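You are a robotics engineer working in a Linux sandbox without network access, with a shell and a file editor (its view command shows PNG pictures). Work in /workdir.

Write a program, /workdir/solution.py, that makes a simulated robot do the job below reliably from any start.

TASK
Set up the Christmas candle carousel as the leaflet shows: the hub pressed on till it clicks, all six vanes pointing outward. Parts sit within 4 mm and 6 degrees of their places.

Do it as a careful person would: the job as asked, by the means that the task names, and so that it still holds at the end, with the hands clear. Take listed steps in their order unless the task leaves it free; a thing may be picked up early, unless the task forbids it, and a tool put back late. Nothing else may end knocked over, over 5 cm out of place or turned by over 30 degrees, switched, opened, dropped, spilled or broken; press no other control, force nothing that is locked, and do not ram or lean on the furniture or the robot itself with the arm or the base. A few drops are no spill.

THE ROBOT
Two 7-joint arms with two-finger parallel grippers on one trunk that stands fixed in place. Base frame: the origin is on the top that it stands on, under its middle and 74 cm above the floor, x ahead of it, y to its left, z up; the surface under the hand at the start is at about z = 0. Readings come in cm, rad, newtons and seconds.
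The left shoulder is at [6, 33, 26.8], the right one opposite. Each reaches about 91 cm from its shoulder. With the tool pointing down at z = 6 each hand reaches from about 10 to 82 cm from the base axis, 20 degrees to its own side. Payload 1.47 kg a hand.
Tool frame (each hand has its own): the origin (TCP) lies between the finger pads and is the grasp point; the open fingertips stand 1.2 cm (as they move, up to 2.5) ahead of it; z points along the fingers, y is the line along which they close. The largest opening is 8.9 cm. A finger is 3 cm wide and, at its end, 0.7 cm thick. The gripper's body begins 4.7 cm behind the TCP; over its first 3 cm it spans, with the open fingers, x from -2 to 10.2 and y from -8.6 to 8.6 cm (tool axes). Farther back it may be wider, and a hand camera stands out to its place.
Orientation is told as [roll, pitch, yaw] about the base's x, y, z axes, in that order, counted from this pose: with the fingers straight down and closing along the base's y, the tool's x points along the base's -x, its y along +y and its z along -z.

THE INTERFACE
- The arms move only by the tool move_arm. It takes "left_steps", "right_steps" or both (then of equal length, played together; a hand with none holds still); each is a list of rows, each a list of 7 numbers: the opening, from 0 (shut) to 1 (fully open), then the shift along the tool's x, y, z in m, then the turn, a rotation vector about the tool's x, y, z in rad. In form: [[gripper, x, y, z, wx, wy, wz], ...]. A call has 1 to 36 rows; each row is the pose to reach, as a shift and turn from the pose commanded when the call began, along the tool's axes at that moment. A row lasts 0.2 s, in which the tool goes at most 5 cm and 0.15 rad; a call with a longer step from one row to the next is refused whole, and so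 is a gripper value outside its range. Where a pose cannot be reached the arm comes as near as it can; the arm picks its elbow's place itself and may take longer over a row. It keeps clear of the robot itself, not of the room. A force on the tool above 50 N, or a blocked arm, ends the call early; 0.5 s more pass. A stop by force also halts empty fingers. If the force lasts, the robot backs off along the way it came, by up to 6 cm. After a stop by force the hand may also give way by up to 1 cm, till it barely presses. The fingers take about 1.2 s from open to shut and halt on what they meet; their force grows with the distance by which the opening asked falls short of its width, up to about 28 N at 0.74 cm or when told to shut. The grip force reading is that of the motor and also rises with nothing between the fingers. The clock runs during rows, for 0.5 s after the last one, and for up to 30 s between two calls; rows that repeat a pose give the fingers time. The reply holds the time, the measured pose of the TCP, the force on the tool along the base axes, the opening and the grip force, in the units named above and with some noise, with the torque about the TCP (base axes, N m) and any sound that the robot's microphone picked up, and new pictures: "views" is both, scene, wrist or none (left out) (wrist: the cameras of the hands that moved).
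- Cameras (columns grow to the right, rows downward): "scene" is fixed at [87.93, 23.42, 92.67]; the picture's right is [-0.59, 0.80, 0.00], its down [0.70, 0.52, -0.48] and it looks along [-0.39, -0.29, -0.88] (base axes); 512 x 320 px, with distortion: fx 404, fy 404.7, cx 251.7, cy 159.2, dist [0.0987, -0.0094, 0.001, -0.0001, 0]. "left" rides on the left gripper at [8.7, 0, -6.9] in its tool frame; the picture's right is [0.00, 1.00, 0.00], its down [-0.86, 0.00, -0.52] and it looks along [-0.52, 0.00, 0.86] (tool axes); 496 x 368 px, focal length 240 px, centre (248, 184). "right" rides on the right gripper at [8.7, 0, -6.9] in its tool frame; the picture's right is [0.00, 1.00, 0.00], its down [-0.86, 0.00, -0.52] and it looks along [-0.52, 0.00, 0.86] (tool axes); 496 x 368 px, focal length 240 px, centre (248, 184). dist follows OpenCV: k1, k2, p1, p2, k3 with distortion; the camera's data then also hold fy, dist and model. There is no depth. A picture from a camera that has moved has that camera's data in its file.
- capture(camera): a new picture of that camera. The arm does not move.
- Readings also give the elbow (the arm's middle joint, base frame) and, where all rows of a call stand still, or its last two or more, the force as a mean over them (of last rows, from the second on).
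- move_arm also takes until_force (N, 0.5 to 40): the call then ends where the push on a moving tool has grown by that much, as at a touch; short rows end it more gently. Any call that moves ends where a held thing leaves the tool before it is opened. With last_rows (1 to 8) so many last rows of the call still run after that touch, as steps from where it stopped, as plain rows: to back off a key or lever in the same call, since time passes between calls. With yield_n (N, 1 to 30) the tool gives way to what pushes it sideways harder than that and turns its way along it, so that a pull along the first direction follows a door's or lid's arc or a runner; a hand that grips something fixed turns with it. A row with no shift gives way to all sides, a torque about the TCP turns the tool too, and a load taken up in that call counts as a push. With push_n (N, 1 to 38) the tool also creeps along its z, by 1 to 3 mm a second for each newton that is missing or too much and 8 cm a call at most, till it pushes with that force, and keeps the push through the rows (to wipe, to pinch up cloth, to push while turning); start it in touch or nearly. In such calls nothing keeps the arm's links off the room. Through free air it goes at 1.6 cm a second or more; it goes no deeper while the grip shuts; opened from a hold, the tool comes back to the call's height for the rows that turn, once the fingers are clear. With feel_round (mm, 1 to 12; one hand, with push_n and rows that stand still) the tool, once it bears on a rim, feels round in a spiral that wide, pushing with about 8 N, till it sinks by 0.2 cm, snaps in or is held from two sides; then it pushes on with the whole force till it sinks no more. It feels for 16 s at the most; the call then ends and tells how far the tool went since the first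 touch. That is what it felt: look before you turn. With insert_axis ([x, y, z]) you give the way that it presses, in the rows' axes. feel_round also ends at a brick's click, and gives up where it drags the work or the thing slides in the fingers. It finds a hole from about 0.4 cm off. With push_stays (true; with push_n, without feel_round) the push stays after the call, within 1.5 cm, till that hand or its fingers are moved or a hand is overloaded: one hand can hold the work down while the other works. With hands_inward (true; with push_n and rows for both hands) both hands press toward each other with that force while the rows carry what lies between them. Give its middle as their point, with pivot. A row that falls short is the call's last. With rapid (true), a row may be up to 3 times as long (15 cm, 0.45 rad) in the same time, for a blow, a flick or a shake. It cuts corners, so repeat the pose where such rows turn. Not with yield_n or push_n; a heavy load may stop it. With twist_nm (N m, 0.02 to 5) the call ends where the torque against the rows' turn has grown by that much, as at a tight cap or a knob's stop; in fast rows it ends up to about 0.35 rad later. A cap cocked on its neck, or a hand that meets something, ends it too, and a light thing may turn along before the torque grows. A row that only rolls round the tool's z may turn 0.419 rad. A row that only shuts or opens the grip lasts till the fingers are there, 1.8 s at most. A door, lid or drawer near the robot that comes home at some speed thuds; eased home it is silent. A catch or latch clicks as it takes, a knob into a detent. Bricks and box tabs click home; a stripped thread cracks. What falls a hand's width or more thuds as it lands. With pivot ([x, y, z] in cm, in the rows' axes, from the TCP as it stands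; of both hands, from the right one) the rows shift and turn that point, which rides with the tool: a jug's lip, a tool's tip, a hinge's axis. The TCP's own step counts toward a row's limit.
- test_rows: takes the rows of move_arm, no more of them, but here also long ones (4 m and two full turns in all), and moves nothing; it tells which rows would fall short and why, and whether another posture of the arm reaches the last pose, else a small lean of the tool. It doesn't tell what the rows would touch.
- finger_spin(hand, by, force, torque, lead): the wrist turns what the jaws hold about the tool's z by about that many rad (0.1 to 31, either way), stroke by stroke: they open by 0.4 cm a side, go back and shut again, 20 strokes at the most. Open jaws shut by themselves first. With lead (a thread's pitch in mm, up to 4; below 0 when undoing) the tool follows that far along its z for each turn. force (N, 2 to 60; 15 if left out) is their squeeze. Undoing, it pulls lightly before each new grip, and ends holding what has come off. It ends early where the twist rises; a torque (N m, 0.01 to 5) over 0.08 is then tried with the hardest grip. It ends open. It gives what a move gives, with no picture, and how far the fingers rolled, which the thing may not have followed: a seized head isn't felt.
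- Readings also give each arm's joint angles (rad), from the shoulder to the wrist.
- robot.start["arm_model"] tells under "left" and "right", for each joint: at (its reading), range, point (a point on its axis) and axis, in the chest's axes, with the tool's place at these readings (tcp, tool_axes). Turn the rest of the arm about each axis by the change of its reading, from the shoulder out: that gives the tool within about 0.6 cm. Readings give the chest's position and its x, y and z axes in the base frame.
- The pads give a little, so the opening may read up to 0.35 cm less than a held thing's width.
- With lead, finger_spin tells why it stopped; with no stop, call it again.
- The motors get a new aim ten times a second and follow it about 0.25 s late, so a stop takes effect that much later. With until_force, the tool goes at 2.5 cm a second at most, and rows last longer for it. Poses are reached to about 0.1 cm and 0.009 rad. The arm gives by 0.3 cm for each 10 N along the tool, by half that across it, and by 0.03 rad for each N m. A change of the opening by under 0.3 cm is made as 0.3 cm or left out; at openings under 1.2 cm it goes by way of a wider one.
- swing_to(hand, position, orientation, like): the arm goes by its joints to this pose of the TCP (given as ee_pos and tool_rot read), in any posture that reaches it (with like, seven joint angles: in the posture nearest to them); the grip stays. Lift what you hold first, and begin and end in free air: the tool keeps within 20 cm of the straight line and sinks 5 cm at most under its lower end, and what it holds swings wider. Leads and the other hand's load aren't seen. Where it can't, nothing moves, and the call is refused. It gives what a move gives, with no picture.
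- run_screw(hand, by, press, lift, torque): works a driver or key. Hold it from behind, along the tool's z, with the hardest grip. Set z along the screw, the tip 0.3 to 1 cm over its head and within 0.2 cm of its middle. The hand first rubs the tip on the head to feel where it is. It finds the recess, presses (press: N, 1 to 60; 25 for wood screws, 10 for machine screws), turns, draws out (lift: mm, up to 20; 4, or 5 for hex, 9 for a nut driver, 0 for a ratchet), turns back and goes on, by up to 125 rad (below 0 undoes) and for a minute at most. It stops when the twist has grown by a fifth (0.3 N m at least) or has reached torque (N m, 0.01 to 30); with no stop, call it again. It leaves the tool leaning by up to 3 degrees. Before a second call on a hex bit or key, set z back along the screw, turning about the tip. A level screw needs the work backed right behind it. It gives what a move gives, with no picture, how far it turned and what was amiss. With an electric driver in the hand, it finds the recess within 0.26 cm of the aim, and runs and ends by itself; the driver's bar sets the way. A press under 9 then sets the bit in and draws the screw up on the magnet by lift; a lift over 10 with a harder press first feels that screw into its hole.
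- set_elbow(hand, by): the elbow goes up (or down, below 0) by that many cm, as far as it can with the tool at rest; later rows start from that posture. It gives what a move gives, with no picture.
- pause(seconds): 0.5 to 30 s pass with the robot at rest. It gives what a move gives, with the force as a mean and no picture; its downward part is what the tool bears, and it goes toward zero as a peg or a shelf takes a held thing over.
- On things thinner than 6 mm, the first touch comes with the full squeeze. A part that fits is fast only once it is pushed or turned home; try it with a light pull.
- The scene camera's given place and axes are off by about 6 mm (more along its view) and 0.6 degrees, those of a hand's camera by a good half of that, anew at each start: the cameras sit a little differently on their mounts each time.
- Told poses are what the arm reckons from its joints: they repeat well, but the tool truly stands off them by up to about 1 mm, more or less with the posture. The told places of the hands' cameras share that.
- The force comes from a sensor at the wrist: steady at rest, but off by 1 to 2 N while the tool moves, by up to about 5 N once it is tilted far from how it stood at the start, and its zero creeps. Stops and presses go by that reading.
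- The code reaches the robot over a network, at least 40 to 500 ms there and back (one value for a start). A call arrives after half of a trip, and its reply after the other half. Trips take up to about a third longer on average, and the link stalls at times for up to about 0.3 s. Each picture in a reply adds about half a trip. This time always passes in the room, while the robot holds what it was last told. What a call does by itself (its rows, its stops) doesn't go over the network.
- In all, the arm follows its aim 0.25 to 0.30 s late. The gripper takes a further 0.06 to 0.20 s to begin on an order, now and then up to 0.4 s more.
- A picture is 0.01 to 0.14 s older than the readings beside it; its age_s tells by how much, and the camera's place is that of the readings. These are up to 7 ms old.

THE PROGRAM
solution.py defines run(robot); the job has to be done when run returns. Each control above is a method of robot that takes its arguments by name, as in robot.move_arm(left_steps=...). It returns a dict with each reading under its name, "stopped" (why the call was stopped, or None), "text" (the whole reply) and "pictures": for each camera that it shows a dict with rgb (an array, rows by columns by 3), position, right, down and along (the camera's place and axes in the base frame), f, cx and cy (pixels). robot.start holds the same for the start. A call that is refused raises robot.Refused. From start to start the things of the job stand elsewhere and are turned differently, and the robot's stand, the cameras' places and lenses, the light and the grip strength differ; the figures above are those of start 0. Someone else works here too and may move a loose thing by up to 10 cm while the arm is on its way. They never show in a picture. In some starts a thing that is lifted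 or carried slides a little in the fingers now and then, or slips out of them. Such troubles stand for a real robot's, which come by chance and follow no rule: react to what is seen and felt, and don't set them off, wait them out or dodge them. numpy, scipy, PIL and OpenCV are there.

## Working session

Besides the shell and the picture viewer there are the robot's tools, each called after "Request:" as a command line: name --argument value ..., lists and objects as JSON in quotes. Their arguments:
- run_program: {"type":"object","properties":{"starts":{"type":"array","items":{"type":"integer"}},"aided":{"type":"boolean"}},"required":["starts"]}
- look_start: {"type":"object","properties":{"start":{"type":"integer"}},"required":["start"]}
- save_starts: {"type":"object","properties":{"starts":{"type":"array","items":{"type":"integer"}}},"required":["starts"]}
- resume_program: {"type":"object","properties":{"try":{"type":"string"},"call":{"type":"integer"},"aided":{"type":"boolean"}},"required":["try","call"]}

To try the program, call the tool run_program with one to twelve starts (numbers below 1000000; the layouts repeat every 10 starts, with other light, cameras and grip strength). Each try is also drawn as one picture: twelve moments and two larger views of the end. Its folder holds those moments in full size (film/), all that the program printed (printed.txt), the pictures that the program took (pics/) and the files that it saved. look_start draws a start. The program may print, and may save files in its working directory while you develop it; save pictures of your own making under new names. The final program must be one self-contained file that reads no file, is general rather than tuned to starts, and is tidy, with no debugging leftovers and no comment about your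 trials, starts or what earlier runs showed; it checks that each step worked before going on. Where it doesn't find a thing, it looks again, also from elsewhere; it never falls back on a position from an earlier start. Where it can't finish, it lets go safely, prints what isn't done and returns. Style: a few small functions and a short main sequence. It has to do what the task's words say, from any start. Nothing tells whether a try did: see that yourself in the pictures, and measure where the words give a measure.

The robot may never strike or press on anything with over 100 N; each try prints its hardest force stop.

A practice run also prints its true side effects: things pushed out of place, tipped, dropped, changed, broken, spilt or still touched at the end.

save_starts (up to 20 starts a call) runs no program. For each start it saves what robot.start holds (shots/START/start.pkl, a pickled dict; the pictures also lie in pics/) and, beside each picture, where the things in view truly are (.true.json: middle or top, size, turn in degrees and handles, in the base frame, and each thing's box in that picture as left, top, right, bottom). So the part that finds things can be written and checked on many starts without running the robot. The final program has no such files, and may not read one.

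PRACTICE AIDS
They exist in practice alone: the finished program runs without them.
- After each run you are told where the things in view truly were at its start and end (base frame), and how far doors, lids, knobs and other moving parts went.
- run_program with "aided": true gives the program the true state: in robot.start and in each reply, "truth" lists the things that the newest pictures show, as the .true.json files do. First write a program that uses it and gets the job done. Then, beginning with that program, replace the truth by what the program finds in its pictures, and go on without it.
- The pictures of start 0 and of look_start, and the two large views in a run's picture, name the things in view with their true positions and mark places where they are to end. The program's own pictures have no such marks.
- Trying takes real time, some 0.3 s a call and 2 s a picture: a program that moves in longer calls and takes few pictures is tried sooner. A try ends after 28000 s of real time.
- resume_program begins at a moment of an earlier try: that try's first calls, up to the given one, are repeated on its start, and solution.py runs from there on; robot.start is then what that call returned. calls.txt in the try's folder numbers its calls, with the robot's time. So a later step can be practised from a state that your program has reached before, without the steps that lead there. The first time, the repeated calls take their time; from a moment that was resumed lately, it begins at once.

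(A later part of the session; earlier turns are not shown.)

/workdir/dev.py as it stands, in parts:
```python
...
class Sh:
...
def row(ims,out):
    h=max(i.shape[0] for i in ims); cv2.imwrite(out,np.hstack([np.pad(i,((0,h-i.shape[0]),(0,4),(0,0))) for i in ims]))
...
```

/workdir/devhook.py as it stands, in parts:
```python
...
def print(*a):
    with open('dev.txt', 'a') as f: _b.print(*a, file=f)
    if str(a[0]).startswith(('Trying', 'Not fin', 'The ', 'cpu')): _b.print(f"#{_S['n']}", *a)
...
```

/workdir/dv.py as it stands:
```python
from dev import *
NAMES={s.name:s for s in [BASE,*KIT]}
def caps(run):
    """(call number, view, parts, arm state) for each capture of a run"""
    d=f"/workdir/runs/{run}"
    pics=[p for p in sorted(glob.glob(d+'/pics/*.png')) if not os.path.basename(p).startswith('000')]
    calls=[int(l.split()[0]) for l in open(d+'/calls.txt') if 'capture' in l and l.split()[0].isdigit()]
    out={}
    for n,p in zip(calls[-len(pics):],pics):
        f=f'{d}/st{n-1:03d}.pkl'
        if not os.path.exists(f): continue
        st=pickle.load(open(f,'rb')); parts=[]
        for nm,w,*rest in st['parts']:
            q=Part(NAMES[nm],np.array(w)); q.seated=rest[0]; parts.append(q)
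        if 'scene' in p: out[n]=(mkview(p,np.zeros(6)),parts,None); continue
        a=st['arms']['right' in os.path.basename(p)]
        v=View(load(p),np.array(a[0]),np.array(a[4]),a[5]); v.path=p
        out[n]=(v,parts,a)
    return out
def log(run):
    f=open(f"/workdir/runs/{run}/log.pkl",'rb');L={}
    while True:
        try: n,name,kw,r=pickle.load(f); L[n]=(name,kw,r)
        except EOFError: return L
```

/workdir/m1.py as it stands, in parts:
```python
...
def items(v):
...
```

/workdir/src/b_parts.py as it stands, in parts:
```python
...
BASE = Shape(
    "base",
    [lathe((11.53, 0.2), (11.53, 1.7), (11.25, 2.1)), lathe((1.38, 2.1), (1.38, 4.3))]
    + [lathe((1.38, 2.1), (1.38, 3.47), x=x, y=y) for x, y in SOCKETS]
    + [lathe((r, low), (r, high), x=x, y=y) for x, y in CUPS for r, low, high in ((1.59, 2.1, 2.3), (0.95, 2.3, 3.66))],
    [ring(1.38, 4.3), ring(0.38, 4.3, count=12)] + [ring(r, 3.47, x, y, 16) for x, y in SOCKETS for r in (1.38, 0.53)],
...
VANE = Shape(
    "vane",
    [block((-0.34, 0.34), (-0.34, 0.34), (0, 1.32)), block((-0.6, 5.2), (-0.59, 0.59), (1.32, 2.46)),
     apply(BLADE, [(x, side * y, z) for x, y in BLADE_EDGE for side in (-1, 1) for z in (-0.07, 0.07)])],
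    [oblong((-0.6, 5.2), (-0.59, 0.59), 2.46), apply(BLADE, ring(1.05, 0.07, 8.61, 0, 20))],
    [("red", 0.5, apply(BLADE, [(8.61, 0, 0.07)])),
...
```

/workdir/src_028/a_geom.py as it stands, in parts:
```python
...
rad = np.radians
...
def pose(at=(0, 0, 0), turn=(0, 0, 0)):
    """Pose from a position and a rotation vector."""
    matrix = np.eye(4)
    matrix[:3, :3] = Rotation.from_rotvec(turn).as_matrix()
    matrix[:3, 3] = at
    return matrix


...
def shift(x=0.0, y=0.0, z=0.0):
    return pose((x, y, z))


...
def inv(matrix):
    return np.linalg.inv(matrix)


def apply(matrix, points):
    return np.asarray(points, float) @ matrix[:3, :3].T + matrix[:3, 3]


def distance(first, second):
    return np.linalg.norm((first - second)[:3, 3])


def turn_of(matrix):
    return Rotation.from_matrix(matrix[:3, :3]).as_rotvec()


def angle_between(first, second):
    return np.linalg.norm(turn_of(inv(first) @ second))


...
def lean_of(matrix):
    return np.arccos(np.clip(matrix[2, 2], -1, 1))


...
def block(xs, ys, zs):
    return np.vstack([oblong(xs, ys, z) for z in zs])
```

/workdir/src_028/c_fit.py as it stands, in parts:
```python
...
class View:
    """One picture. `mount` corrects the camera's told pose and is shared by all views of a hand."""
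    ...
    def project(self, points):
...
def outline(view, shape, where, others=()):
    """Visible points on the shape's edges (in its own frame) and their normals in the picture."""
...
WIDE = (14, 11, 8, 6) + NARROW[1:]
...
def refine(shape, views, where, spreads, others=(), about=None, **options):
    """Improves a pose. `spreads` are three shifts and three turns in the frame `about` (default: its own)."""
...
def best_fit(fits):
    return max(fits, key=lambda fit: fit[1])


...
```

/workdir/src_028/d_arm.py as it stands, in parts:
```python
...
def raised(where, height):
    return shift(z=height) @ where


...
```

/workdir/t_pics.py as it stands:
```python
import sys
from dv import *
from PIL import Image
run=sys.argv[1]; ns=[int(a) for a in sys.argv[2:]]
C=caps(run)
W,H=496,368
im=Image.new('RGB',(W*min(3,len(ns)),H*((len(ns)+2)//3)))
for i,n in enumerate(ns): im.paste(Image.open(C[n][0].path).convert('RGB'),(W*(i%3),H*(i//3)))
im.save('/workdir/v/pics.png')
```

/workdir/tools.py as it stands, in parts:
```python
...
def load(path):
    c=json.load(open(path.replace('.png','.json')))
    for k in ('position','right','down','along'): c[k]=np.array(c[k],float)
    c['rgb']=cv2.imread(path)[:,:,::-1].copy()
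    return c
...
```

```bash
cd /workdir && cat t_vfit.py | head -60; cat dev.py | head -50; python3 t_pics.py 030_start20 278 371 261
```

```text
from dv import *
from scipy.optimize import least_squares
from scipy.sparse import lil_matrix
D=pickle.load(open('v/vset.pkl','rb'))
def view(o): return View(load(o['path']),o['mount'],o['tool'],o['gap'])
def others(o): return [(NAMES[a],w) for i,(a,w,_) in enumerate(o['parts']) if i!=o['k'] and a!='base' and np.linalg.norm((w-o['w'])[:2,3])<16]
def fwd(o): return (inv(o['tool'])@o['w'])[0,0]<0
names='bz tw x0 y0 x1 y1 x2 y2 x3 y3 lo hi dx dr sb se sw st'.split()
p0=np.array([1.87,-.42,4.82,.87,9.12,3.3,10.35,2.14,10.85,.2,-.12,.15,8.58,1.03,-.57,5.12,.58,2.48])
def geo(p):
    q=dict(zip(names,p)); B=pose((0,0,q['bz']),(q['tw'],0,0))
    solids=[block((-.34,.34),(-.34,.34),(0,1.32)),block((q['sb'],q['se']),(-q['sw'],q['sw']),(1.32,q['st'])),
        apply(B,[(x,s*y,z) for x,y in p[2:10].reshape(4,2) for s in (-1,1) for z in (q['lo'],q['hi'])])]
    marks=[oblong((q['sb'],q['se']),(-q['sw'],q['sw']),q['st']),apply(B,ring(q['dr'],q['hi'],q['dx'],0,20))]
    return solids,marks
def mk(p):
    s=Sh(*geo(p)); return s
def tagged(v,p,w,oth):
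    solids,marks=geo(p); allp=np.vstack(solids+marks); off=np.cumsum([0]+[len(a) for a in solids+marks])
    loops=[off[i]+cv2.convexHull(v.project(apply(w,c)).astype(np.float32),returnPoints=False)[:,0] for i,c in enumerate(solids)]+[off[3+i]+np.arange(len(m)) for i,m in enumerate(marks)]
    a=np.concatenate(loops);b=np.concatenate([np.roll(l,-1) for l in loops])
    run=v.project(apply(w,allp[b]))-v.project(apply(w,allp[a])); L=np.linalg.norm(run,axis=1)+1e-6
    c=np.clip(np.round(L/4),1,60).astype(int); e=np.repeat(np.arange(len(c)),c); f=np.concatenate([(np.arange(n)+.5)/n for n in c])[:,None]
    pts=allp[a[e]]*(1-f)+allp[b[e]]*f; nr=(run[:,::-1]*(1,-1)/L[:,None])[e]; pl=apply(w,pts)
    ok=v.shows(pl)&(L[e]>.5)&~hidden(v,pl,[(mk(p),w)],-.04)&~hidden(v,pl,oth)
    px=v.project(pl[ok]); o,wt=nearest_edges(v,px,nr[ok],REACH)
    return a[e][ok],b[e][ok],f[ok],nr[ok],(px*nr[ok]).sum(1)+o,wt
if __name__=='__main__':
    rng=np.random.default_rng(1)
    def pick_(f,n):
        c=[o for o in D if o['first'] and o['t']['tilt']<4 and f(o)]; return [c[i] for i in rng.choice(len(c),n,replace=False)]
    S=pick_(lambda o:o['kind']=='held' and not fwd(o),24)+pick_(lambda o:o['kind']=='held' and fwd(o),12)+pick_(lambda o:o['kind']=='let' and fwd(o),10)+pick_(lambda o:o['kind']=='let' and not fwd(o),14)
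    print([ (o['kind'],fwd(o)) for o in S[::12]])
    Vs=[view(o) for o in S]; O=[others(o) for o in S]
    for v in Vs: v.hue=None
    W0=[refine(VANE,[v],o['w'],(.05,.12,.05,.02,.04,.002),ot,about=o['tool']@shift(z=1.2))[0] if o['kind']=='held' else refine(VANE,[v],o['w'],VANE.free(.1,.1,.015,.04),ot)[0] for o,v,ot in zip(S,Vs,O)]
    n=len(p0); x=np.r_[p0,np.zeros(6*len(S))]
    for REACH in (4,3,2.5,2):
        Ws=[w@pose(x[n+6*i:n+6*i+3],x[n+6*i+3:n+6*i+6]) for i,w in enumerate(W0)]
        E=[tagged(v,x[:n],w,ot) for v,w,ot in zip(Vs,Ws,O)]
        def res(x):
            s,m=geo(x[:n]); A=np.vstack(s+m); r=[]
            for i,(v,w0,(a,b,f,nr,tg,wt),o) in enumerate(zip(Vs,W0,E,S)):
                d=x[n+6*i:n+6*i+6]; w=w0@pose(d[:3],d[3:])
                e=((v.project(apply(w,A[a]*(1-f)+A[b]*f))*nr).sum(1)-tg)
                e=np.sign(e)*np.sqrt(np.log1p((e/.7)**2)*wt)*.6
                r+=[e,d/(.1,.1,.1,.03,.03,.02),(apply(w,(5.13,0,1.66))-o['t']['centre'])/(.12,.12,.05)]
            return np.concatenate(r+[(x[:n]-p0)/.2])
        J=lil_matrix((len(res(x)),len(x)));J[:,:n]=1;k=0
        for i,e in enumerate(E): m=len(e[0])+9;J[k:k+m,n+6*i:n+6*i+6]=1;k+=m
        sol=least_squares(res,x,jac_sparsity=J,max_nfev=14,x_scale='jac'); x=sol.x
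        print(REACH,round(sol.cost),dict(zip(names,x[:n].round(3).tolist())),flush=True)
    np.save('v/vane_p.npy',x[:n])
    ims=[]
    for i in (0,1,2,24,36,46):
        w=W0[i]@pose(x[n+6*i:n+6*i+3],x[n+6*i+3:n+6*i+6]); ims.append(draw(Vs[i],[(mk(x[:n]),w,O[i])],scale=4,size=(330,800),gain=1.5))
    row(ims,'v/a.png')
import sys,glob,os,json,pickle
from tools import load,sheet,tri,onz
ns={}
for f in sorted(glob.glob('/workdir/src/*.py')): exec(compile(open(f).read(),f,'exec'),globals())
CAMREL=np.eye(4); CAMREL[:3,:3]=np.column_stack([(0,1,0),(-.8558,0,-.5173),(-.5173,0,.8558)]); CAMREL[:3,3]=(8.68,0,-6.97)
class Sh:
    def __init__(s,solids,marks=()): s.solids=[Solid(c) for c in solids]; s.marks=list(marks)
def mkview(path,mount,gap=8.9):
    c=load(path); v=View(c,mount,None); v.path=path
    if 'scene' not in path:
        v.tool=v.told@inv(CAMREL); v.fingers=finger_solids(gap)
    return v
def draw(view,items,scale=3,pad=12,size=None,gain=1.0):
    im=np.clip((view.picture['rgb'][:,:,::-1]/255.)**(1/gain)*255,0,255).astype(np.uint8)
    im=cv2.resize(im,None,fx=scale,fy=scale,interpolation=cv2.INTER_CUBIC); allp=[]
    for it in items:
        p,n=outline(view,*it); uv=(view.project(apply(it[1],p))+.5)*scale-.5; allp.append(uv)
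        for u in uv: cv2.circle(im,(int(round(u[0])),int(round(u[1]))),1 if scale>3 else 0,(255,255,0),-1)
    uv=np.vstack(allp)
    if len(uv)==0: return im[:50,:50]
    a=np.maximum(uv.min(0)-pad*scale,0).astype(int);b=(uv.max(0)+pad*scale).astype(int)
    im=im[a[1]:b[1],a[0]:b[0]]
    if size:
        k=min(size[0]/im.shape[1],size[1]/im.shape[0]); im=cv2.resize(im,None,fx=k,fy=k,interpolation=cv2.INTER_AREA if k<1 else cv2.INTER_CUBIC)
    return im
def rect(view,origin,ux,uy,xr,yr,ppc=40,gain=1.6,lab=(0,0)):
    xs=np.arange(xr[0],xr[1],1/ppc);ys=np.arange(yr[1],yr[0],-1/ppc)
    P=np.array(origin)+xs[None,:,None]*np.array(ux)+ys[:,None,None]*np.array(uy)
    uv=view.project(P).astype(np.float32)
    im=cv2.remap(np.ascontiguousarray(view.picture['rgb'][:,:,::-1]),uv[...,0],uv[...,1],cv2.INTER_CUBIC)
    im=np.clip((im/255.)**(1/gain)*255,0,255).astype(np.uint8)
    for y in range(int(np.ceil(yr[0])),int(yr[1])+1):
        r=int((yr[1]-y)*ppc); cv2.putText(im,str(y),(0,r+4),0,.4,(0,255,255))
        for x in range(int(np.ceil(xr[0])),int(xr[1])+1): cv2.circle(im,(int((x-xr[0])*ppc),r),1,(255,255,0) if x else (0,255,0),-1)
    return im
def side(view,xy,z0,xr,yr,**k):
    d=np.r_[np.array(xy)-view.camera()[:2,3],0];d/=np.linalg.norm(d)
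    return rect(view,(*xy,z0),np.cross(d,(0,0,1)),(0,0,1),xr,yr,**k)
def row(ims,out):
    h=max(i.shape[0] for i in ims); cv2.imwrite(out,np.hstack([np.pad(i,((0,h-i.shape[0]),(0,4),(0,0))) for i in ims]))
np.set_printoptions(precision=3,suppress=True,linewidth=160)
```

View /workdir/v/pics.png

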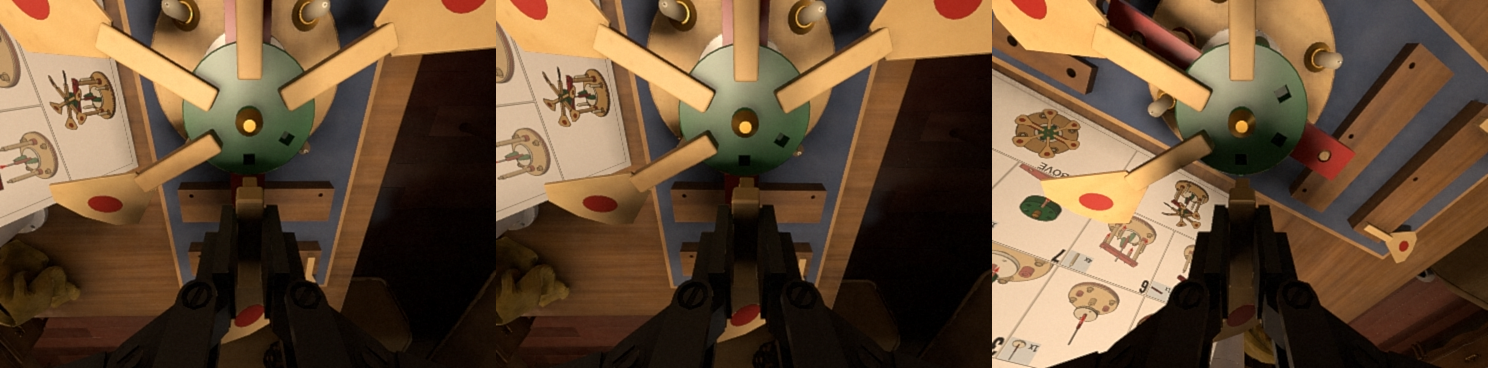

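```bash
cd /workdir && grep -E "#(278|284|371) " runs/030_start20/dev.txt | cut -c1-220; cat > t_h20.py <<'E'
from dv import *
C=caps('030_start20'); ims=[]
for n in (278,371):
    v,parts,a=C[n]; part=parts[a[2]]; tool=np.array(a[4]); pads=tool@shift(z=1.2)
    oth=[(p.shape,p.pose) for p in parts if p is not part and p.shape is not BASE and np.linalg.norm((p.pose-part.pose)[:2,3])<16]
    w0=part.pose
    w,sh=refine(VANE,[v],w0,(0.05,0.12,0.05,0.02,0.04,0.002),oth,about=pads)
    def rel(w): d=inv(w0)@w; return d[:3,3],np.degrees(turn_of(d))
    print(n,'tight',*rel(w),sh)
    fits=[]
    for slide,swing in product((0,0.7),rad([0,-3.5,3.5,-9,9,-16,16])):
        g=raised(pads@pose(turn=(0,swing,0))@inv(pads)@w,-slide)
        f=refine(VANE,[v],g,(0.06,0.12,0.5,0.02,0.08,0.002),oth,about=pads,reaches=WIDE[2:]); fits.append(f)
        print('  ',slide,round(np.degrees(swing)),*rel(f[0]),round(f[1],2))
    for ww in (w0,w,best_fit(fits)[0]):
        im=np.clip((v.picture['rgb'][:,:,::-1]/255.)**(1/1.6)*255,0,255).astype(np.uint8); s=6
        im=cv2.resize(im,None,fx=s,fy=s,interpolation=cv2.INTER_CUBIC)
        p,_=outline(v,VANE,ww,oth)
        for u in (v.project(apply(ww,p))+.5)*s-.5: cv2.circle(im,(int(u[0]),int(u[1])),1,(255,255,0),-1)
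        ims.append(im[160*s:280*s,228*s:270*s])
row(ims,'v/a.png')
E
python3 t_h20.py
```

```text
  #278 fit hub [ 46.63 -13.52  19.01] yaw91.0 tilt[-0.5 -0.8] moved[-0.01  0.   -0.02] [0.2 0.1 1.2] share 0.82
  #278 fit vane [ 46.62 -16.14  23.9 ] yaw-90.1 tilt[-0.3 -0.6] moved[ 0.02 -0.02 -0.  ] [-0.2 -0.3  0. ] share 0.57 TRUE-est [ 0.1  -0.02 -0.05] yaw-90.0 tilt1
  hold #278 [ 0.08 -0.02 -0.22] [ 0.2  1.2 -0. ] TRUE-est [ 0.11 -0.06 -0.18] yaw-90.0 tilt1
  #284 fit hub [ 46.67 -13.51  18.96] yaw90.6 tilt[-0.2 -1.1] moved[ 0.01 -0.04 -0.05] [ 0.2 -0.4 -0.4] share 0.84
  #284 fit vane [ 46.65 -16.13  23.94] yaw-89.1 tilt[-0.5 -0.4] moved[-0.02  0.03 -0.03] [ 0.3 -0.2  0. ] share 0.72 TRUE-est [ 0.18 -0.03 -0.11] yaw-89.0 tilt1
  hold #284 [ 0.12 -0.01 -0.2 ] [-0.1  1.1 -0. ] TRUE-est [ 0.18 -0.03 -0.11] yaw-89.0 tilt1
  #371 fit hub [ 46.68 -13.53  18.94] yaw91.2 tilt[-0.6 -0.8] moved[-0.02  0.    0.  ] [-0.   0.1  0. ] share 0.84
  #371 fit vane [ 46.72 -16.12  23.92] yaw-88.7 tilt[-1.  -1.1] moved[-0.    0.01  0.  ] [ 0.4  0.1 -0. ] share 0.56 TRUE-est [ 0.09  0.08 -0.03] yaw-89.0 tilt3
  hold #371 [ 0.02 -0.02  0.02] [-0.4  0.1  0. ] TRUE-est [ 0.09  0.08 -0.03] yaw-89.0 tilt3
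278 tight [ 0.017 -0.022 -0.002] [-0.174 -0.274  0.008] 0.572765848101725
   0 0 [-0.056 -0.036  0.226] [-0.188  0.98   0.026] 0.65
   0 -4 [ 0.193 -0.022 -0.001] [-0.345 -3.723  0.021] 0.39
   0 4 [-0.075 -0.032  0.266] [-0.151  1.227  0.031] 0.7
   0 -9 [ 0.456 -0.039 -0.024] [-0.455 -8.768  0.029] 0.28
   0 9 [-0.372 -0.037  0.301] [-0.041  7.747  0.036] 0.35
   0 -16 [ 0.737 -0.089 -0.074] [ -0.502 -13.403   0.044] 0.5
   0 16 [-0.786 -0.031  0.663] [-0.185 17.145  0.032] 0.44
   0.7 0 [ 0.135 -0.052 -1.01 ] [-0.242 -2.126  0.016] 0.29
   0.7 -4 [ 0.314 -0.029 -1.012] [-0.296 -5.677  0.021] 0.48
   0.7 4 [-0.024 -0.033 -1.009] [-0.216  1.024  0.025] 0.36
   0.7 -9 [ 0.537 -0.057 -1.02 ] [ -0.416 -10.011   0.024] 0.27
   0.7 9 [-0.284  0.029 -0.585] [-0.066  6.476  0.03 ] 0.27
   0.7 -16 [ 0.967 -0.042 -1.086] [ -0.642 -17.501   0.064] 0.29
   0.7 16 [-0.698 -0.027 -0.041] [-0.17  15.282  0.04 ] 0.36
371 tight [-0.005  0.008  0.005] [ 0.368  0.084 -0.004] 0.5617561493786216
   0 0 [-0.076  0.015  0.202] [ 0.672  1.222 -0.002] 0.65
   0 -4 [ 0.181  0.001 -0.033] [ 0.495 -3.539  0.006] 0.38
   0 4 [-0.085  0.015  0.227] [0.699 1.373 0.009] 0.63
   0 -9 [ 0.409 -0.008 -0.05 ] [ 0.183 -7.994  0.045] 0.25
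   0 9 [-0.401  0.01   0.249] [ 0.582  8.215 -0.023] 0.37
   0 -16 [ 0.708 -0.021 -0.09 ] [  0.024 -13.101   0.098] 0.32
   0 16 [-0.68   0.02   0.253] [ 0.566 14.217 -0.024] 0.34
   0.7 0 [ 0.126 -0.017 -1.062] [ 0.364 -1.962 -0.002] 0.37
   0.7 -4 [ 0.314 -0.004 -1.073] [ 0.555 -5.687  0.005] 0.43
   0.7 4 [-0.066 -0.001 -1.044] [ 0.371  1.628 -0.01 ] 0.28
   0.7 -9 [ 0.557 -0.007 -1.09 ] [  0.63  -10.13   -0.004] 0.33
   0.7 9 [-0.299  0.013 -0.644] [ 0.496  6.569 -0.015] 0.27
   0.7 -16 [ 0.946 -0.002 -1.126] [  0.45  -17.246   0.037] 0.27
   0.7 16 [-0.672  0.027 -0.064] [ 0.532 14.66  -0.027] 0.36
```

View /workdir/v/a.png

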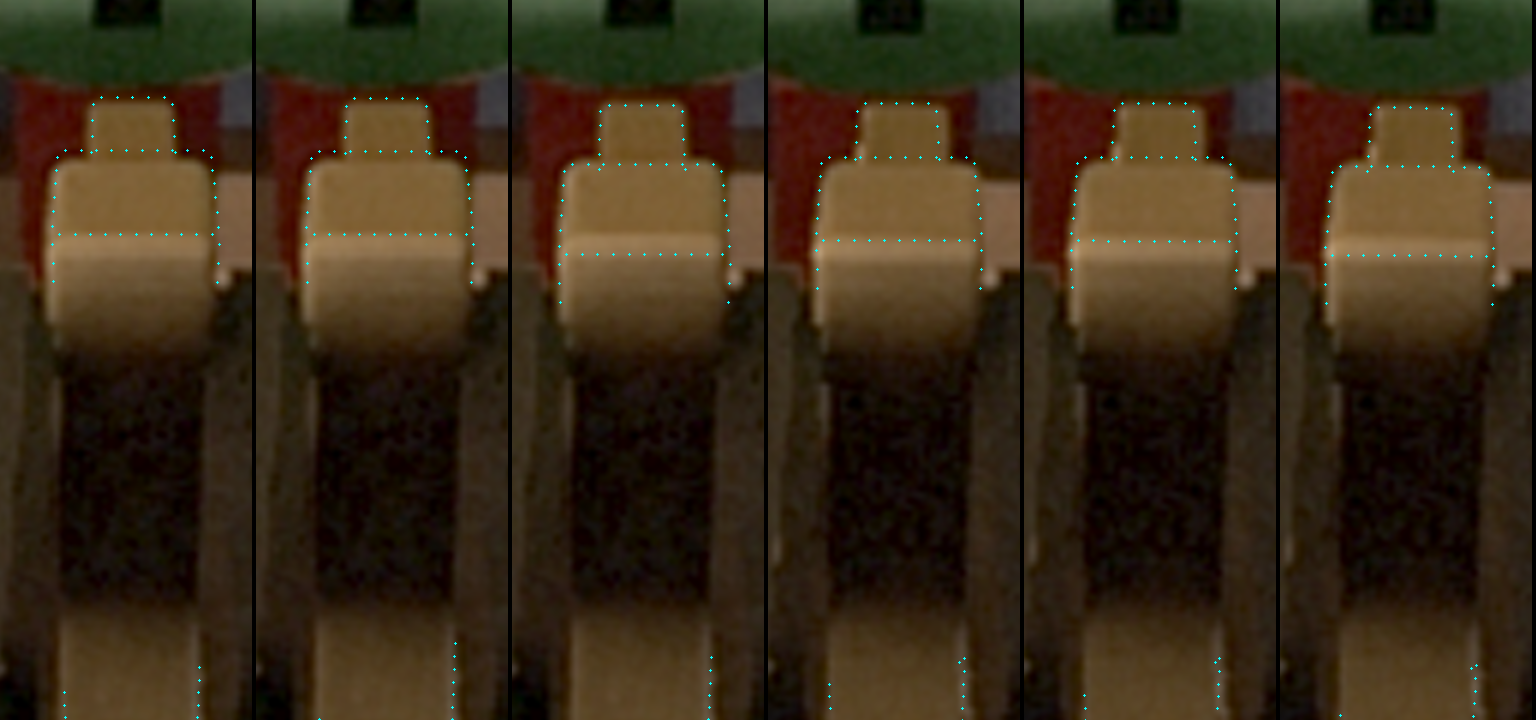

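```bash
cd /workdir && cat t_vcmp.py; cat t_vset.py; nproc
```

```text
from t_vfit import *
OLD=Sh(*geo(p0))
rng=np.random.default_rng(0)
kind=sys.argv[1]
S=[o for o in D if o['kind']=='held' and o['first'] and o['t']['tilt']<4 and fwd(o)==(kind=='peg')]
S=[S[i] for i in rng.choice(len(S),45,replace=False)]
R={'old':[],'new':[]}
for o in S:
    v=view(o);ot=others(o);pads=o['tool']@shift(z=1.2)
    for nm,sh in (('old',OLD),('new',VANE)):
        w0,s0=refine(sh,[v],o['w'],(.05,.12,.05,.02,.04,.002),ot,about=pads)
        F=[refine(sh,[v],raised(pads@pose(turn=(0,rad(a),0))@inv(pads)@w0,-sl),(.06,.12,.5,.02,.08,.002),ot,about=pads,reaches=WIDE[2:]) for sl,a in product((0,.7),(0,-3.5,3.5,-9,9,-16,16))]
        bad=max([s for w,s in F if distance(w,w0)>.25 or angle_between(w,w0)>rad(2)]+[0])
        e=o['tool'][:3,:3].T@(o['t']['centre']-apply(w0,(5.13,0,1.66)))
        R[nm].append((s0,bad,s0-bad,*e))
for nm in R:
    a=np.array(R[nm]);print(kind,nm,'share,false,margin,err xyz');print(np.percentile(a,[0,10,50,90,100],axis=0).round(2))
from dv import *
# vane views with truth: held, just released, in the rack
out=[]
for d in sorted(glob.glob('runs/01[4-7]_*')+glob.glob('runs/02[239]_*')):
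    run=os.path.basename(d)
    if not os.path.exists(d+'/dev.txt') or 'vane' not in ''.join(l for l in open(d+'/dev.txt') if l.startswith('PICK')): continue
    L=log(run)
    pics=[p for p in sorted(glob.glob(d+'/pics/*.png')) if not os.path.basename(p).startswith('000')]
    calls=[int(l.split()[0]) for l in open(d+'/calls.txt') if 'capture' in l and l.split()[0].isdigit()]
    prev=None;seen=set()
    for n,p in zip(calls[-len(pics):],pics):
        f=f'{d}/st{n-1:03d}.pkl'
        if not os.path.exists(f) or 'scene' in p or n not in L: continue
        st=pickle.load(open(f,'rb')); a=st['arms']['right' in os.path.basename(p)]
        parts=[(nm,np.array(w),r[0]) for nm,w,*r in st['parts']]
        tool=np.array(a[4]); T=L[n][2].get('truth') or []
        T=T['things'] if isinstance(T,dict) else T
        if a[2] is not None and parts[a[2]][0]=='vane': kind,k='held',a[2]; prev=k
        elif a[2] is None and prev is not None: kind,k='let',prev; prev=None
        else:
            prev=None; continue
        w=parts[k][1]; c=apply(w,(5.13,0,VANE.height/2))
        V=[t for t in T if t['name']=='wooden vane']
        t=min(V,key=lambda t:np.linalg.norm(c-t['centre'])) if V else None
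        if t and np.linalg.norm(c-t['centre'])>3: t=None
        out.append(dict(run=run,n=n,kind=kind,first=(kind,k) not in seen,path=p,mount=np.array(a[0]),tool=tool,gap=a[5],w=w,k=k,parts=parts,t=t and {q:t[q] for q in ('centre','yaw','tilt','foot_top_z')}))
        seen.add((kind,k))
pickle.dump(out,open('v/vset.pkl','wb'))
from collections import Counter
print(Counter((o['kind'],o['first'],o['t'] is not None, bool((inv(o['tool'])@o['w'])[0,0]>0)) for o in out))
print(out[-1]['t'])
2
```

```bash
cd /workdir && sed -i "s#glob.glob('runs/02\[239\]_\*'))#glob.glob('runs/02[239]_*')+glob.glob('runs/030_*'))#" t_vset.py && python3 t_vset.py && cat > t_vmark.py <<'E'
from dv import *
D=pickle.load(open('v/vset.pkl','rb'))
def view(o): return View(load(o['path']),o['mount'],o['tool'],o['gap'])
def others(o): return [(NAMES[a],w) for i,(a,w,_) in enumerate(o['parts']) if i!=o['k'] and a!='base' and np.linalg.norm((w-o['w'])[:2,3])<16]
def fwd(o): return (inv(o['tool'])@o['w'])[0,0]<0
sol=[s.corners for s in VANE.solids]
A=VANE
B=Sh(sol,[np.array([(-0.5,y,2.46),(5.2,y,2.46)]) for y in (-.59,.59)]+VANE.marks[1:])
Cc=Sh(sol,VANE.marks[1:])
S=[o for o in D if o['kind']=='held' and o['first'] and o['t'] and fwd(o)==(sys.argv[1]=='peg') and o['run'] not in ('030_start4','030_start6')]
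rng=np.random.default_rng(0)
slid=[o for o in S if o['t']['tilt']>=4]; rest=[o for o in S if o['t']['tilt']<4]
S=slid[:25]+[rest[i] for i in rng.choice(len(rest),min(len(rest),int(sys.argv[2])),replace=False)]
out=[]
for o in S:
    v=view(o);ot=others(o);pads=o['tool']@shift(z=1.2); r={}
    for nm,sh in (('A',A),('B',B),('C',Cc)):
        w0,s0=refine(sh,[v],o['w'],(.05,.12,.05,.02,.04,.002),ot,about=pads)
        F=[refine(sh,[v],raised(pads@pose(turn=(0,rad(a),0))@inv(pads)@w0,-sl),(.06,.12,.5,.02,.08,.002),ot,about=pads,reaches=WIDE[2:]) for sl,a in product((0,.7),(0,-3.5,3.5,-9,9,-16,16))]
        r[nm]=((w0,s0),F)
    out.append((o,r))
pickle.dump(out,open(f'v/vmark_{sys.argv[1]}.pkl','wb'))
print(len(slid),len(S))
E
(time python3 t_vmark.py peg 90) 2>&1 | tail -5 & (time python3 t_vmark.py blade 60) 2>&1 | tail -5; wait
```

```text
Counter({('held', True, True, False): 256, ('let', True, True, False): 256, ('held', False, True, False): 222, ('held', True, True, True): 125, ('let', True, True, True): 123, ('let', False, True, True): 20, ('let', False, True, False): 5, ('held', False, True, True): 4, ('let', True, False, True): 2, ('let', False, False, False): 2})
{'centre': [53.5, -17.5, 21.1], 'yaw': -31.0, 'tilt': 3, 'foot_top_z': [19.2, 23.1]}
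5 65

real	2m41.870s
user	2m39.375s
sys	0m0.152s
7 97

real	3m2.562s
user	2m59.540s
sys	0m0.179s
```

```bash
cd /workdir && cat > t_vmark2.py <<'E'
from dv import *
for kind in ('peg','blade'):
    out=pickle.load(open(f'v/vmark_{kind}.pkl','rb'))
    for nm in 'ABC':
        for rule in ('asis','norise'):
            rows=[];bad=[]
            for o,r in out:
                (w,s),F=r[nm]
                if rule=='norise': F=[f for f in F if (f[0]@shift(1.5,0,1.9))[2,3]<(o['w']@shift(1.5,0,1.9))[2,3]+0.12] or [(w,s)]
                f,b=best_fit(F); sw=False
                if b>s+.1 and (distance(f,w)>.25 or angle_between(f,w)>rad(2)): w,sw=f,True
                margin=s-max([x for q,x in F if distance(q,r[nm][0][0])>.25 or angle_between(q,r[nm][0][0])>rad(2)]+[0])
                e=w[:3,:3].T@(o['t']['centre']-apply(w,(5.13,0,1.66)))
                d=inv(o['w'])@w
                rows.append((s,margin,*e,np.degrees(lean_of(w))-o['t']['tilt']))
                if sw or o['t']['tilt']>=4: bad.append((o['run'][4:],o['n'],sw,o['t']['tilt'],round(np.degrees(lean_of(w)),1),d[:3,3].round(2).tolist(),round(e[2],2),round(s,2),round(b,2)))
            a=np.array(rows); print(kind,nm,rule); print(np.percentile(a,[0,10,50,90,100],axis=0).round(2))
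            if rule=='asis' and nm!='C':
                for b in bad: print('   ',b)
E
python3 t_vmark2.py
```

```text
peg A asis
[[ 0.37 -0.35 -0.32 -0.16 -0.16 -1.66]
 [ 0.54  0.07 -0.16 -0.11 -0.04 -1.02]
 [ 0.66  0.17 -0.05  0.01  0.01 -0.14]
 [ 0.75  0.26  0.07  0.11  0.06  0.65]
 [ 0.82  0.34  0.17  0.16  0.12  1.33]]
    ('start2', 317, True, 4, np.float64(5.0), [-0.22, 0.07, 0.17], np.float64(-0.05), np.float64(0.39), np.float64(0.65))
    ('start16', 245, True, 4, np.float64(5.0), [-0.22, -0.04, 0.24], np.float64(-0.16), np.float64(0.45), np.float64(0.74))
    ('start16', 277, True, 4, np.float64(5.2), [-0.22, -0.02, 0.23], np.float64(-0.12), np.float64(0.44), np.float64(0.65))
    ('start12', 324, False, 4, np.float64(2.4), [0.02, 0.14, -0.0], np.float64(0.01), np.float64(0.66), np.float64(0.69))
    ('start20', 386, True, 4, np.float64(4.6), [-0.21, -0.02, 0.14], np.float64(-0.07), np.float64(0.44), np.float64(0.73))
    ('start26', 266, True, 4, np.float64(5.3), [-0.23, -0.01, 0.3], np.float64(-0.12), np.float64(0.42), np.float64(0.77))
    ('start29', 341, False, 4, np.float64(3.2), [-0.1, -0.11, 0.03], np.float64(-0.04), np.float64(0.68), np.float64(0.69))
    ('start20', 264, True, 3, np.float64(4.2), [-0.17, 0.0, 0.19], np.float64(-0.15), np.float64(0.37), np.float64(0.69))
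peg A norise
[[ 0.37 -0.32 -0.32 -0.16 -0.18 -1.75]
 [ 0.54  0.07 -0.16 -0.11 -0.04 -1.05]
 [ 0.66  0.18 -0.05  0.01  0.01 -0.15]
 [ 0.75  0.26  0.07  0.11  0.06  0.63]
 [ 0.82  0.34  0.17  0.16  0.12  1.21]]
peg B asis
[[ 0.38 -0.3  -0.33 -0.16 -0.18 -1.69]
 [ 0.49 -0.03 -0.16 -0.11 -0.04 -1.03]
 [ 0.65  0.1  -0.04  0.01  0.01 -0.09]
 [ 0.75  0.21  0.07  0.1   0.06  0.66]
 [ 0.85  0.29  0.16  0.16  0.11  1.38]]
    ('start2', 317, True, 4, np.float64(4.9), [-0.24, 0.07, 0.18], np.float64(-0.06), np.float64(0.44), np.float64(0.61))
    ('start16', 245, True, 4, np.float64(5.1), [-0.24, -0.04, 0.28], np.float64(-0.18), np.float64(0.48), np.float64(0.7))
    ('start16', 277, True, 4, np.float64(5.4), [-0.23, -0.02, 0.27], np.float64(-0.14), np.float64(0.43), np.float64(0.63))
    ('start12', 324, False, 4, np.float64(2.3), [0.02, 0.14, 0.0], np.float64(0.01), np.float64(0.66), np.float64(0.66))
    ('start20', 386, True, 4, np.float64(3.9), [-0.19, -0.02, 0.03], np.float64(-0.04), np.float64(0.51), np.float64(0.73))
    ('start26', 266, True, 4, np.float64(4.7), [-0.22, -0.02, 0.2], np.float64(-0.08), np.float64(0.47), np.float64(0.69))
    ('start29', 341, False, 4, np.float64(3.4), [-0.09, -0.11, 0.05], np.float64(-0.05), np.float64(0.68), np.float64(0.7))
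    ('start20', 264, True, 3, np.float64(3.9), [-0.15, -0.0, 0.14], np.float64(-0.13), np.float64(0.38), np.float64(0.69))
peg B norise
[[ 0.38 -0.3  -0.33 -0.16 -0.31 -3.14]
 [ 0.49 -0.02 -0.16 -0.11 -0.04 -1.15]
 [ 0.65  0.11 -0.04  0.01  0.01 -0.11]
 [ 0.75  0.21  0.07  0.1   0.06  0.6 ]
 [ 0.85  0.29  0.16  0.16  0.33  0.96]]
peg C asis
[[ 0.32 -0.38 -0.33 -0.16 -0.17 -1.76]
 [ 0.56  0.04 -0.16 -0.11 -0.04 -1.09]
 [ 0.7   0.21 -0.04  0.01  0.01 -0.13]
 [ 0.77  0.29  0.07  0.1   0.06  0.65]
 [ 0.86  0.36  0.17  0.15  0.11  1.3 ]]
peg C norise
[[ 0.32 -0.38 -0.33 -0.16 -0.3  -3.15]
 [ 0.56  0.08 -0.16 -0.11 -0.04 -1.14]
 [ 0.7   0.21 -0.04  0.01  0.01 -0.15]
 [ 0.77  0.29  0.07  0.1   0.06  0.63]
 [ 0.86  0.36  0.17  0.15  0.11  1.07]]
blade A asis
[[ 0.31 -0.36 -0.21 -0.19 -0.08 -4.52]
 [ 0.76  0.05 -0.15 -0.11 -0.02 -0.75]
 [ 0.83  0.4  -0.04 -0.03  0.01  0.1 ]
 [ 0.91  0.69  0.05  0.08  0.06  0.41]
 [ 0.94  0.73  0.15  0.21  0.24  0.63]]
    ('start15', 211, False, 5, np.float64(4.4), [-0.11, 0.07, 0.02], np.float64(-0.08), np.float64(0.83), np.float64(0.83))
    ('start16', 211, False, 4, np.float64(3.5), [0.05, -0.02, -0.0], np.float64(0.01), np.float64(0.89), np.float64(0.9))
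    ('start29', 345, True, 20, np.float64(15.5), [-0.58, -0.03, 0.71], np.float64(0.24), np.float64(0.31), np.float64(0.67))
    ('start33', 213, False, 4, np.float64(4.6), [-0.26, -0.0, 0.03], np.float64(0.0), np.float64(0.9), np.float64(0.92))
    ('start2', 249, False, 5, np.float64(5.1), [-0.14, -0.08, 0.04], np.float64(0.01), np.float64(0.72), np.float64(0.77))
blade A norise
[[ 0.31 -0.28 -0.21 -0.19 -0.08 -6.21]
 [ 0.76  0.05 -0.15 -0.11 -0.02 -0.75]
 [ 0.83  0.42 -0.04 -0.03  0.01  0.1 ]
 [ 0.91  0.7   0.05  0.08  0.06  0.41]
 [ 0.94  0.89  0.15  0.21  0.33  0.63]]
blade B asis
[[ 0.36 -0.33 -0.21 -0.19 -0.09 -4.56]
 [ 0.74 -0.01 -0.14 -0.11 -0.02 -0.77]
 [ 0.82  0.35 -0.04 -0.03  0.01  0.1 ]
 [ 0.9   0.66  0.05  0.09  0.05  0.48]
 [ 0.93  0.75  0.15  0.21  0.25  0.8 ]]
    ('start15', 211, False, 5, np.float64(4.5), [-0.12, 0.07, 0.04], np.float64(-0.09), np.float64(0.79), np.float64(0.81))
    ('start16', 211, False, 4, np.float64(3.6), [0.04, -0.02, 0.01], np.float64(0.0), np.float64(0.88), np.float64(0.9))
    ('start29', 345, True, 20, np.float64(15.4), [-0.58, -0.03, 0.7], np.float64(0.25), np.float64(0.36), np.float64(0.69))
    ('start33', 213, False, 4, np.float64(4.8), [-0.26, -0.0, 0.06], np.float64(-0.01), np.float64(0.88), np.float64(0.91))
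    ('start2', 249, False, 5, np.float64(5.2), [-0.14, -0.08, 0.07], np.float64(-0.01), np.float64(0.73), np.float64(0.75))
blade B norise
[[ 0.36 -0.25 -0.21 -0.19 -0.09 -6.27]
 [ 0.74 -0.01 -0.14 -0.11 -0.02 -0.77]
 [ 0.82  0.35 -0.04 -0.03  0.01  0.1 ]
 [ 0.9   0.68  0.05  0.09  0.05  0.48]
 [ 0.93  0.9   0.15  0.21  0.31  0.8 ]]
blade C asis
[[ 0.28 -0.39 -0.21 -0.19 -0.09 -4.56]
 [ 0.76  0.   -0.14 -0.11 -0.02 -0.7 ]
 [ 0.83  0.37 -0.04 -0.03  0.01  0.19]
 [ 0.93  0.73  0.05  0.08  0.05  0.49]
 [ 0.95  0.8   0.15  0.2   0.25  0.77]]
blade C norise
[[ 0.28 -0.27 -0.21 -0.19 -0.09 -6.34]
 [ 0.76  0.   -0.14 -0.11 -0.02 -0.7 ]
 [ 0.83  0.39 -0.04 -0.03  0.01  0.19]
 [ 0.93  0.74  0.05  0.08  0.05  0.49]
 [ 0.95  0.93  0.15  0.2   0.32  0.77]]
```

```bash
cd /workdir && cat > t_vmark3.py <<'E'
from dv import *
D=pickle.load(open('v/vset.pkl','rb'))
def view(o): return View(load(o['path']),o['mount'],o['tool'],o['gap'])
def others(o): return [(NAMES[a],w) for i,(a,w,_) in enumerate(o['parts']) if i!=o['k'] and a!='base' and np.linalg.norm((w-o['w'])[:2,3])<16]
def fwd(o): return (inv(o['tool'])@o['w'])[0,0]<0
sol=[s.corners for s in VANE.solids]
def stem(c): return np.vstack([block((-0.6,5.2),(-.59,.59),(1.32+c,2.46-c)),block((-0.6+c,5.2),(-.59,.59),(1.32,2.46))])
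M={'A':VANE,'C':Sh(sol,VANE.marks[1:]),'D':Sh([sol[0],stem(.08),sol[2]],VANE.marks[1:]),'E':Sh([sol[0],block((-0.56,5.2),(-.59,.59),(1.34,2.46)),sol[2]],VANE.marks[1:]),
   'F':Sh([block((-0.35,0.35),(-.35,.35),(0,1.32)),block((-0.55,5.2),(-.6,.6),(1.35,2.46)),sol[2]],VANE.marks[1:])}
kind=sys.argv[1]
S=[o for o in D if o['kind']=='held' and o['first'] and o['t'] and fwd(o)==(kind=='peg') and o['run'] not in ('030_start4','030_start6')]
rng=np.random.default_rng(0)
S=[o for o in S if o['run']=='030_start20' or 4<=o['t']['tilt']<8]+[S[i] for i in rng.choice(len(S),int(sys.argv[2]),replace=False)]
R={k:[] for k in M}
for o in S:
    v=view(o);ot=others(o);pads=o['tool']@shift(z=1.2)
    for nm,sh in M.items():
        w0,s0=refine(sh,[v],o['w'],(.05,.12,.05,.02,.04,.002),ot,about=pads)
        w,s=best_fit(refine(sh,[v],pads@pose(turn=(0,rad(a),0))@inv(pads)@w0,(.06,.12,.5,.02,.08,.002),ot,about=pads,reaches=WIDE[2:]) for a in (0,-3.5,3.5))
        ez=o['t']['centre'][2]-apply(w,(5.13,0,1.66))[2]
        rise=(w@shift(1.5,0,1.9)-o['w']@shift(1.5,0,1.9))[2,3]
        R[nm].append((s0,s,s-s0,ez,rise))
for nm in R:
    print(kind,nm,'tight, loose, gain, true-est z, rise');print(np.percentile(np.array(R[nm]),[0,10,50,90,100],axis=0).round(2))
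E
python3 t_vmark3.py peg 70 > v/o1.txt & python3 t_vmark3.py blade 50 > v/o2.txt; wait; paste v/o1.txt v/o2.txt
```

```text
peg A tight, loose, gain, true-est z, rise	blade A tight, loose, gain, true-est z, rise
[[ 0.34  0.51 -0.06 -0.18 -0.12]	[[ 0.72  0.75 -0.03 -0.06 -0.16]
 [ 0.45  0.61 -0.   -0.12 -0.04]	 [ 0.77  0.78 -0.   -0.02 -0.09]
 [ 0.65  0.69  0.03 -0.03  0.05]	 [ 0.85  0.86  0.01  0.02 -0.02]
 [ 0.73  0.76  0.22  0.07  0.17]	 [ 0.91  0.92  0.02  0.07  0.02]
 [ 0.89  0.85  0.35  0.16  0.23]]	 [ 0.94  0.94  0.06  0.09  0.04]]
peg C tight, loose, gain, true-est z, rise	blade C tight, loose, gain, true-est z, rise
[[ 0.32  0.56 -0.03 -0.22 -0.12]	[[ 0.71  0.73 -0.04 -0.06 -0.15]
 [ 0.48  0.65 -0.   -0.13 -0.04]	 [ 0.77  0.78 -0.   -0.02 -0.09]
 [ 0.69  0.72  0.04 -0.03  0.05]	 [ 0.88  0.88  0.    0.02 -0.02]
 [ 0.76  0.78  0.17  0.07  0.16]	 [ 0.93  0.94  0.03  0.07  0.02]
 [ 0.88  0.88  0.38  0.18  0.28]]	 [ 0.95  0.95  0.07  0.09  0.04]]
peg D tight, loose, gain, true-est z, rise	blade D tight, loose, gain, true-est z, rise
[[ 0.39  0.53 -0.05 -0.18 -0.18]	[[ 0.72  0.76 -0.03 -0.08 -0.13]
 [ 0.47  0.67 -0.   -0.1  -0.06]	 [ 0.77  0.79 -0.   -0.05 -0.05]
 [ 0.72  0.74  0.02 -0.01  0.01]	 [ 0.88  0.88  0.01  0.01  0.02]
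 [ 0.78  0.79  0.2   0.08  0.1 ]	 [ 0.93  0.94  0.03  0.05  0.06]
 [ 0.9   0.89  0.35  0.21  0.2 ]]	 [ 0.95  0.95  0.04  0.08  0.08]]
peg E tight, loose, gain, true-est z, rise	blade E tight, loose, gain, true-est z, rise
[[ 0.39  0.53 -0.02 -0.18 -0.17]	[[ 0.72  0.74 -0.02 -0.07 -0.13]
 [ 0.49  0.67 -0.   -0.1  -0.06]	 [ 0.77  0.78 -0.   -0.04 -0.07]
 [ 0.71  0.74  0.02 -0.01  0.01]	 [ 0.88  0.88  0.    0.01  0.  ]
 [ 0.78  0.79  0.21  0.08  0.12]	 [ 0.94  0.94  0.02  0.06  0.04]
 [ 0.85  0.86  0.35  0.21  0.21]]	 [ 0.95  0.95  0.05  0.08  0.06]]
peg F tight, loose, gain, true-est z, rise	blade F tight, loose, gain, true-est z, rise
[[ 0.39  0.55 -0.07 -0.17 -0.2 ]	[[ 0.69  0.72 -0.03 -0.08 -0.12]
 [ 0.49  0.64 -0.01 -0.1  -0.07]	 [ 0.76  0.78 -0.   -0.03 -0.06]
 [ 0.7   0.74  0.03 -0.01 -0.01]	 [ 0.88  0.89  0.    0.01  0.  ]
 [ 0.79  0.81  0.21  0.08  0.1 ]	 [ 0.94  0.94  0.03  0.05  0.04]
 [ 0.91  0.92  0.34  0.22  0.18]]	 [ 0.95  0.95  0.05  0.08  0.07]]
```

```bash
cd /workdir && grep -h "Trying again\|Not finished" runs/0[12]*/printed.txt | sed -e 's/^#[0-9]* //' | sort | uniq -c | sort -rn | head -30; grep -l "slipped" runs/0*/printed.txt | tr '\n' ' '; cat t_let.py
```

```text
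     28 Trying again: the fingers met something beside the beam
     21 Trying again: INJECT stuck
     17 Trying again: the left arm does not reach
     10 Not finished: TEST ends here. Still to be fitted: 1 x hub, 6 x vane.
      9 Not finished: TEST ends here. Still to be fitted: 4 x candle, 1 x hub, 6 x vane.
      8 Trying again: the candle has moved
      7 Not finished: there is no room to take a candle
      6 Trying again: the beam has moved
      5 Trying again: the hub has moved
      4 Trying again: the vane has moved
      4 Trying again: the tree has moved
      4 Trying again: the beam is not held by its middle
      4 Not finished: the turntable is out of sight or lies on its side. Still to be fitted: 1 x turntable, 2 x tree, 2 x pillar, 1 x beam, 4 x candle, 1 x hub, 6 x vane.
      4 Not finished: a beam could not be fitted. Still to be fitted: 1 x beam, 4 x candle, 1 x hub, 6 x vane.
      3 Trying again: the turntable has moved
      3 Trying again: the pillar has moved
      3 Trying again: INJECT drop
      3 Not finished: there is no room to take a turntable. Still to be fitted: 1 x turntable, 2 x tree, 2 x pillar, 1 x beam, 4 x candle, 1 x hub, 6 x vane.
      3 Not finished: the hub is not to be seen
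      2 Trying again: the fingers met something beside the candle
      2 Trying again: the candle does not sit right
      2 Trying again: stopped in row 8 (left hand): the held thing left the tool; the commanded pose is now the measured one
      2 Trying again: stopped in row 6 (left hand): the held thing left the tool; the commanded pose is now the measured one
      2 Trying again: stopped in row 4 (left hand): the held thing left the tool; the commanded pose is now the measured one
      2 Trying again: TEST DROP of the turntable at [42. 10. 15.]
      2 Trying again: TEST DROP of the turntable at [41. 16. 15.]
      2 Trying again: TEST DROP of the beam at [54.  6. 15.]
      2 Not finished: there is no room to take a vane. Still to be fitted: 1 x vane.
      1 Trying again: the vane does not go in
      1 Trying again: the hub is not held by its middle
from dv import *
import re
class B:
    def __init__(s,parts): s.parts=parts; s.base=parts[0]
    around=Bench.around; measure=Bench.measure
runs=sorted(glob.glob('runs/017_*')+glob.glob('runs/022_*')+glob.glob('runs/029_*'))[int(sys.argv[1])::2]
R={}
for d in runs:
    L=log(os.path.basename(d))
    pics=[p for p in sorted(glob.glob(d+'/pics/*.png')) if not os.path.basename(p).startswith('000')]
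    calls=[int(l.split()[0]) for l in open(d+'/calls.txt') if 'capture' in l and l.split()[0].isdigit()]
    prev=None
    for n,p in zip(calls[-len(pics):],pics):
        f=f'{d}/st{n-1:03d}.pkl'
        if not os.path.exists(f) or 'scene' in p: continue
        st=pickle.load(open(f,'rb')); a=st['arms']['right' in os.path.basename(p)]
        if a[2] is not None: prev=a[2]; continue
        k,prev=prev,None
        if k is None: continue
        parts=[Part(NAMES[nm],np.array(w)) for nm,w,*r in st['parts']]; part=parts[k]
        if distance(part.pose,upright((*parts[0].pose[:2,3],part.pose[2,3])))>11: continue
        b=B(parts); v=View(load(p),np.array(a[0]),np.array(a[4]),a[5]); sh=part.shape; goal=part.pose
        w,s=b.measure(part,[v],sh.free(.1,.1,.015,.04))
        o,t=best_fit(refine(sh,[v],raised(goal,h),sh.free(.1,.4,.06,.04),b.around(part),reaches=WIDE) for h in (0,.5,1))
        R.setdefault(sh.name,[]).append((s,t-s,distance(o,goal),np.degrees(angle_between(o,goal))))
        if t>s+.12 or s<.42: print(d,n,sh.name,round(s,2),round(t,2),(inv(goal)@o)[:3,3].round(2),np.degrees(turn_of(inv(goal)@o)).round(1),flush=True)
pickle.dump(R,open(f'v/let{sys.argv[1]}.pkl','wb'))
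```

```bash
cd /workdir && for f in $(grep -l "left the tool" runs/0*/printed.txt); do d=$(dirname $f); echo -n "$d: "; if [ -f $d/dev.txt ]; then grep -B60 "Trying again.*left the tool" $d/dev.txt | grep "^PICK" | tail -1 | cut -c1-60; else grep -A1 "left the tool" $f | cut -c1-200| head -3; fi; done; cat slips.py | head -30
```

```text
runs/014_start20: PICK #123 beam left [60.8  15.52  1.  ] yaw90.1 tilt[0. 0.]
runs/015_start20: PICK #209 hub left [52.81 22.48  1.  ] yaw149.9 tilt[0. 0.]
runs/016_start36: PICK #28 turntable left [39.3  21.79  1.3 ] yaw-179.9 tilt[0
runs/018_start47: Trying again: stopped in row 8 (left hand): the held thing left the tool; the commanded pose is now the measured one
The hub has clicked.
runs/018_start50: Trying again: stopped in row 8 (left hand): the held thing left the tool; the commanded pose is now the measured one
The hub has clicked.
runs/022_start65: PICK #31 turntable left [39.34 21.64  1.3 ] yaw179.7 tilt[0.
runs/024_start4: PICK #143 beam left [60.78 15.54  1.  ] yaw90.1 tilt[0. 0.]
runs/025_start1087: Trying again: stopped in row 4 (left hand): the held thing left the tool; the commanded pose is now the measured one
The hub has clicked.
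runs/026_start2: runs/027_start1: PICK #143 beam left [63.4   7.91  1.03] yaw90.0 tilt[-0.2 -0
runs/030_start12: PICK #194 hub left [52.87 22.46  1.  ] yaw149.9 tilt[0. 0.]
runs/030_start26: PICK #203 hub left [52.85 22.44  1.  ] yaw150.6 tilt[0. 0.]
runs/030_start7: PICK #30 turntable left [39.28 21.59  1.3 ] yaw179.7 tilt[0.
from dv import *
import re
for d in sorted(glob.glob(f'runs/{sys.argv[1]}*'),key=lambda s:int(s.split('start')[1])):
    run=os.path.basename(d); L=log(run); out=[]; last=None; bias=np.zeros(3); seen=set(); npk=0
    for n in sorted(L):
        nm,kw,r=L[n]
        if r.get('stopped') and 'as much as was asked' not in r['stopped']: out.append(f"#{n} STOP {r['stopped'][:70]}")
        if r.get('heard') and 'snap' not in str(r['heard']): out.append(f"#{n} HEARD {r['heard']}")
        f=f'{d}/st{n-1:03d}.pkl'
        if nm!='capture' or kw['camera']=='scene' or not os.path.exists(f) or not r.get('truth'): continue
        st=pickle.load(open(f,'rb')); a=st['arms'][kw['camera']=='right']
        if a[2] is None or a[2] in seen: continue
        seen.add(a[2]); S=NAMES[st['parts'][a[2]][0]]; w=np.array(st['parts'][a[2]][1])
        c=apply(w,(5.13 if S is VANE else 0,0,S.height/2)); T=[t for t in r['truth'] if S.name in t['name']]
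        if not T: continue
        t=min(T,key=lambda t:np.linalg.norm(c-t['centre'])); e=np.array(a[4])[:3,:3].T@(t['centre']-c); npk+=1
        if np.abs(e).max()>.22 or t['tilt']>1: out.append(f"#{n} {S.name} {e.round(2).tolist()} t{t['tilt']}")
    print(run,npk,'; '.join(out))
```

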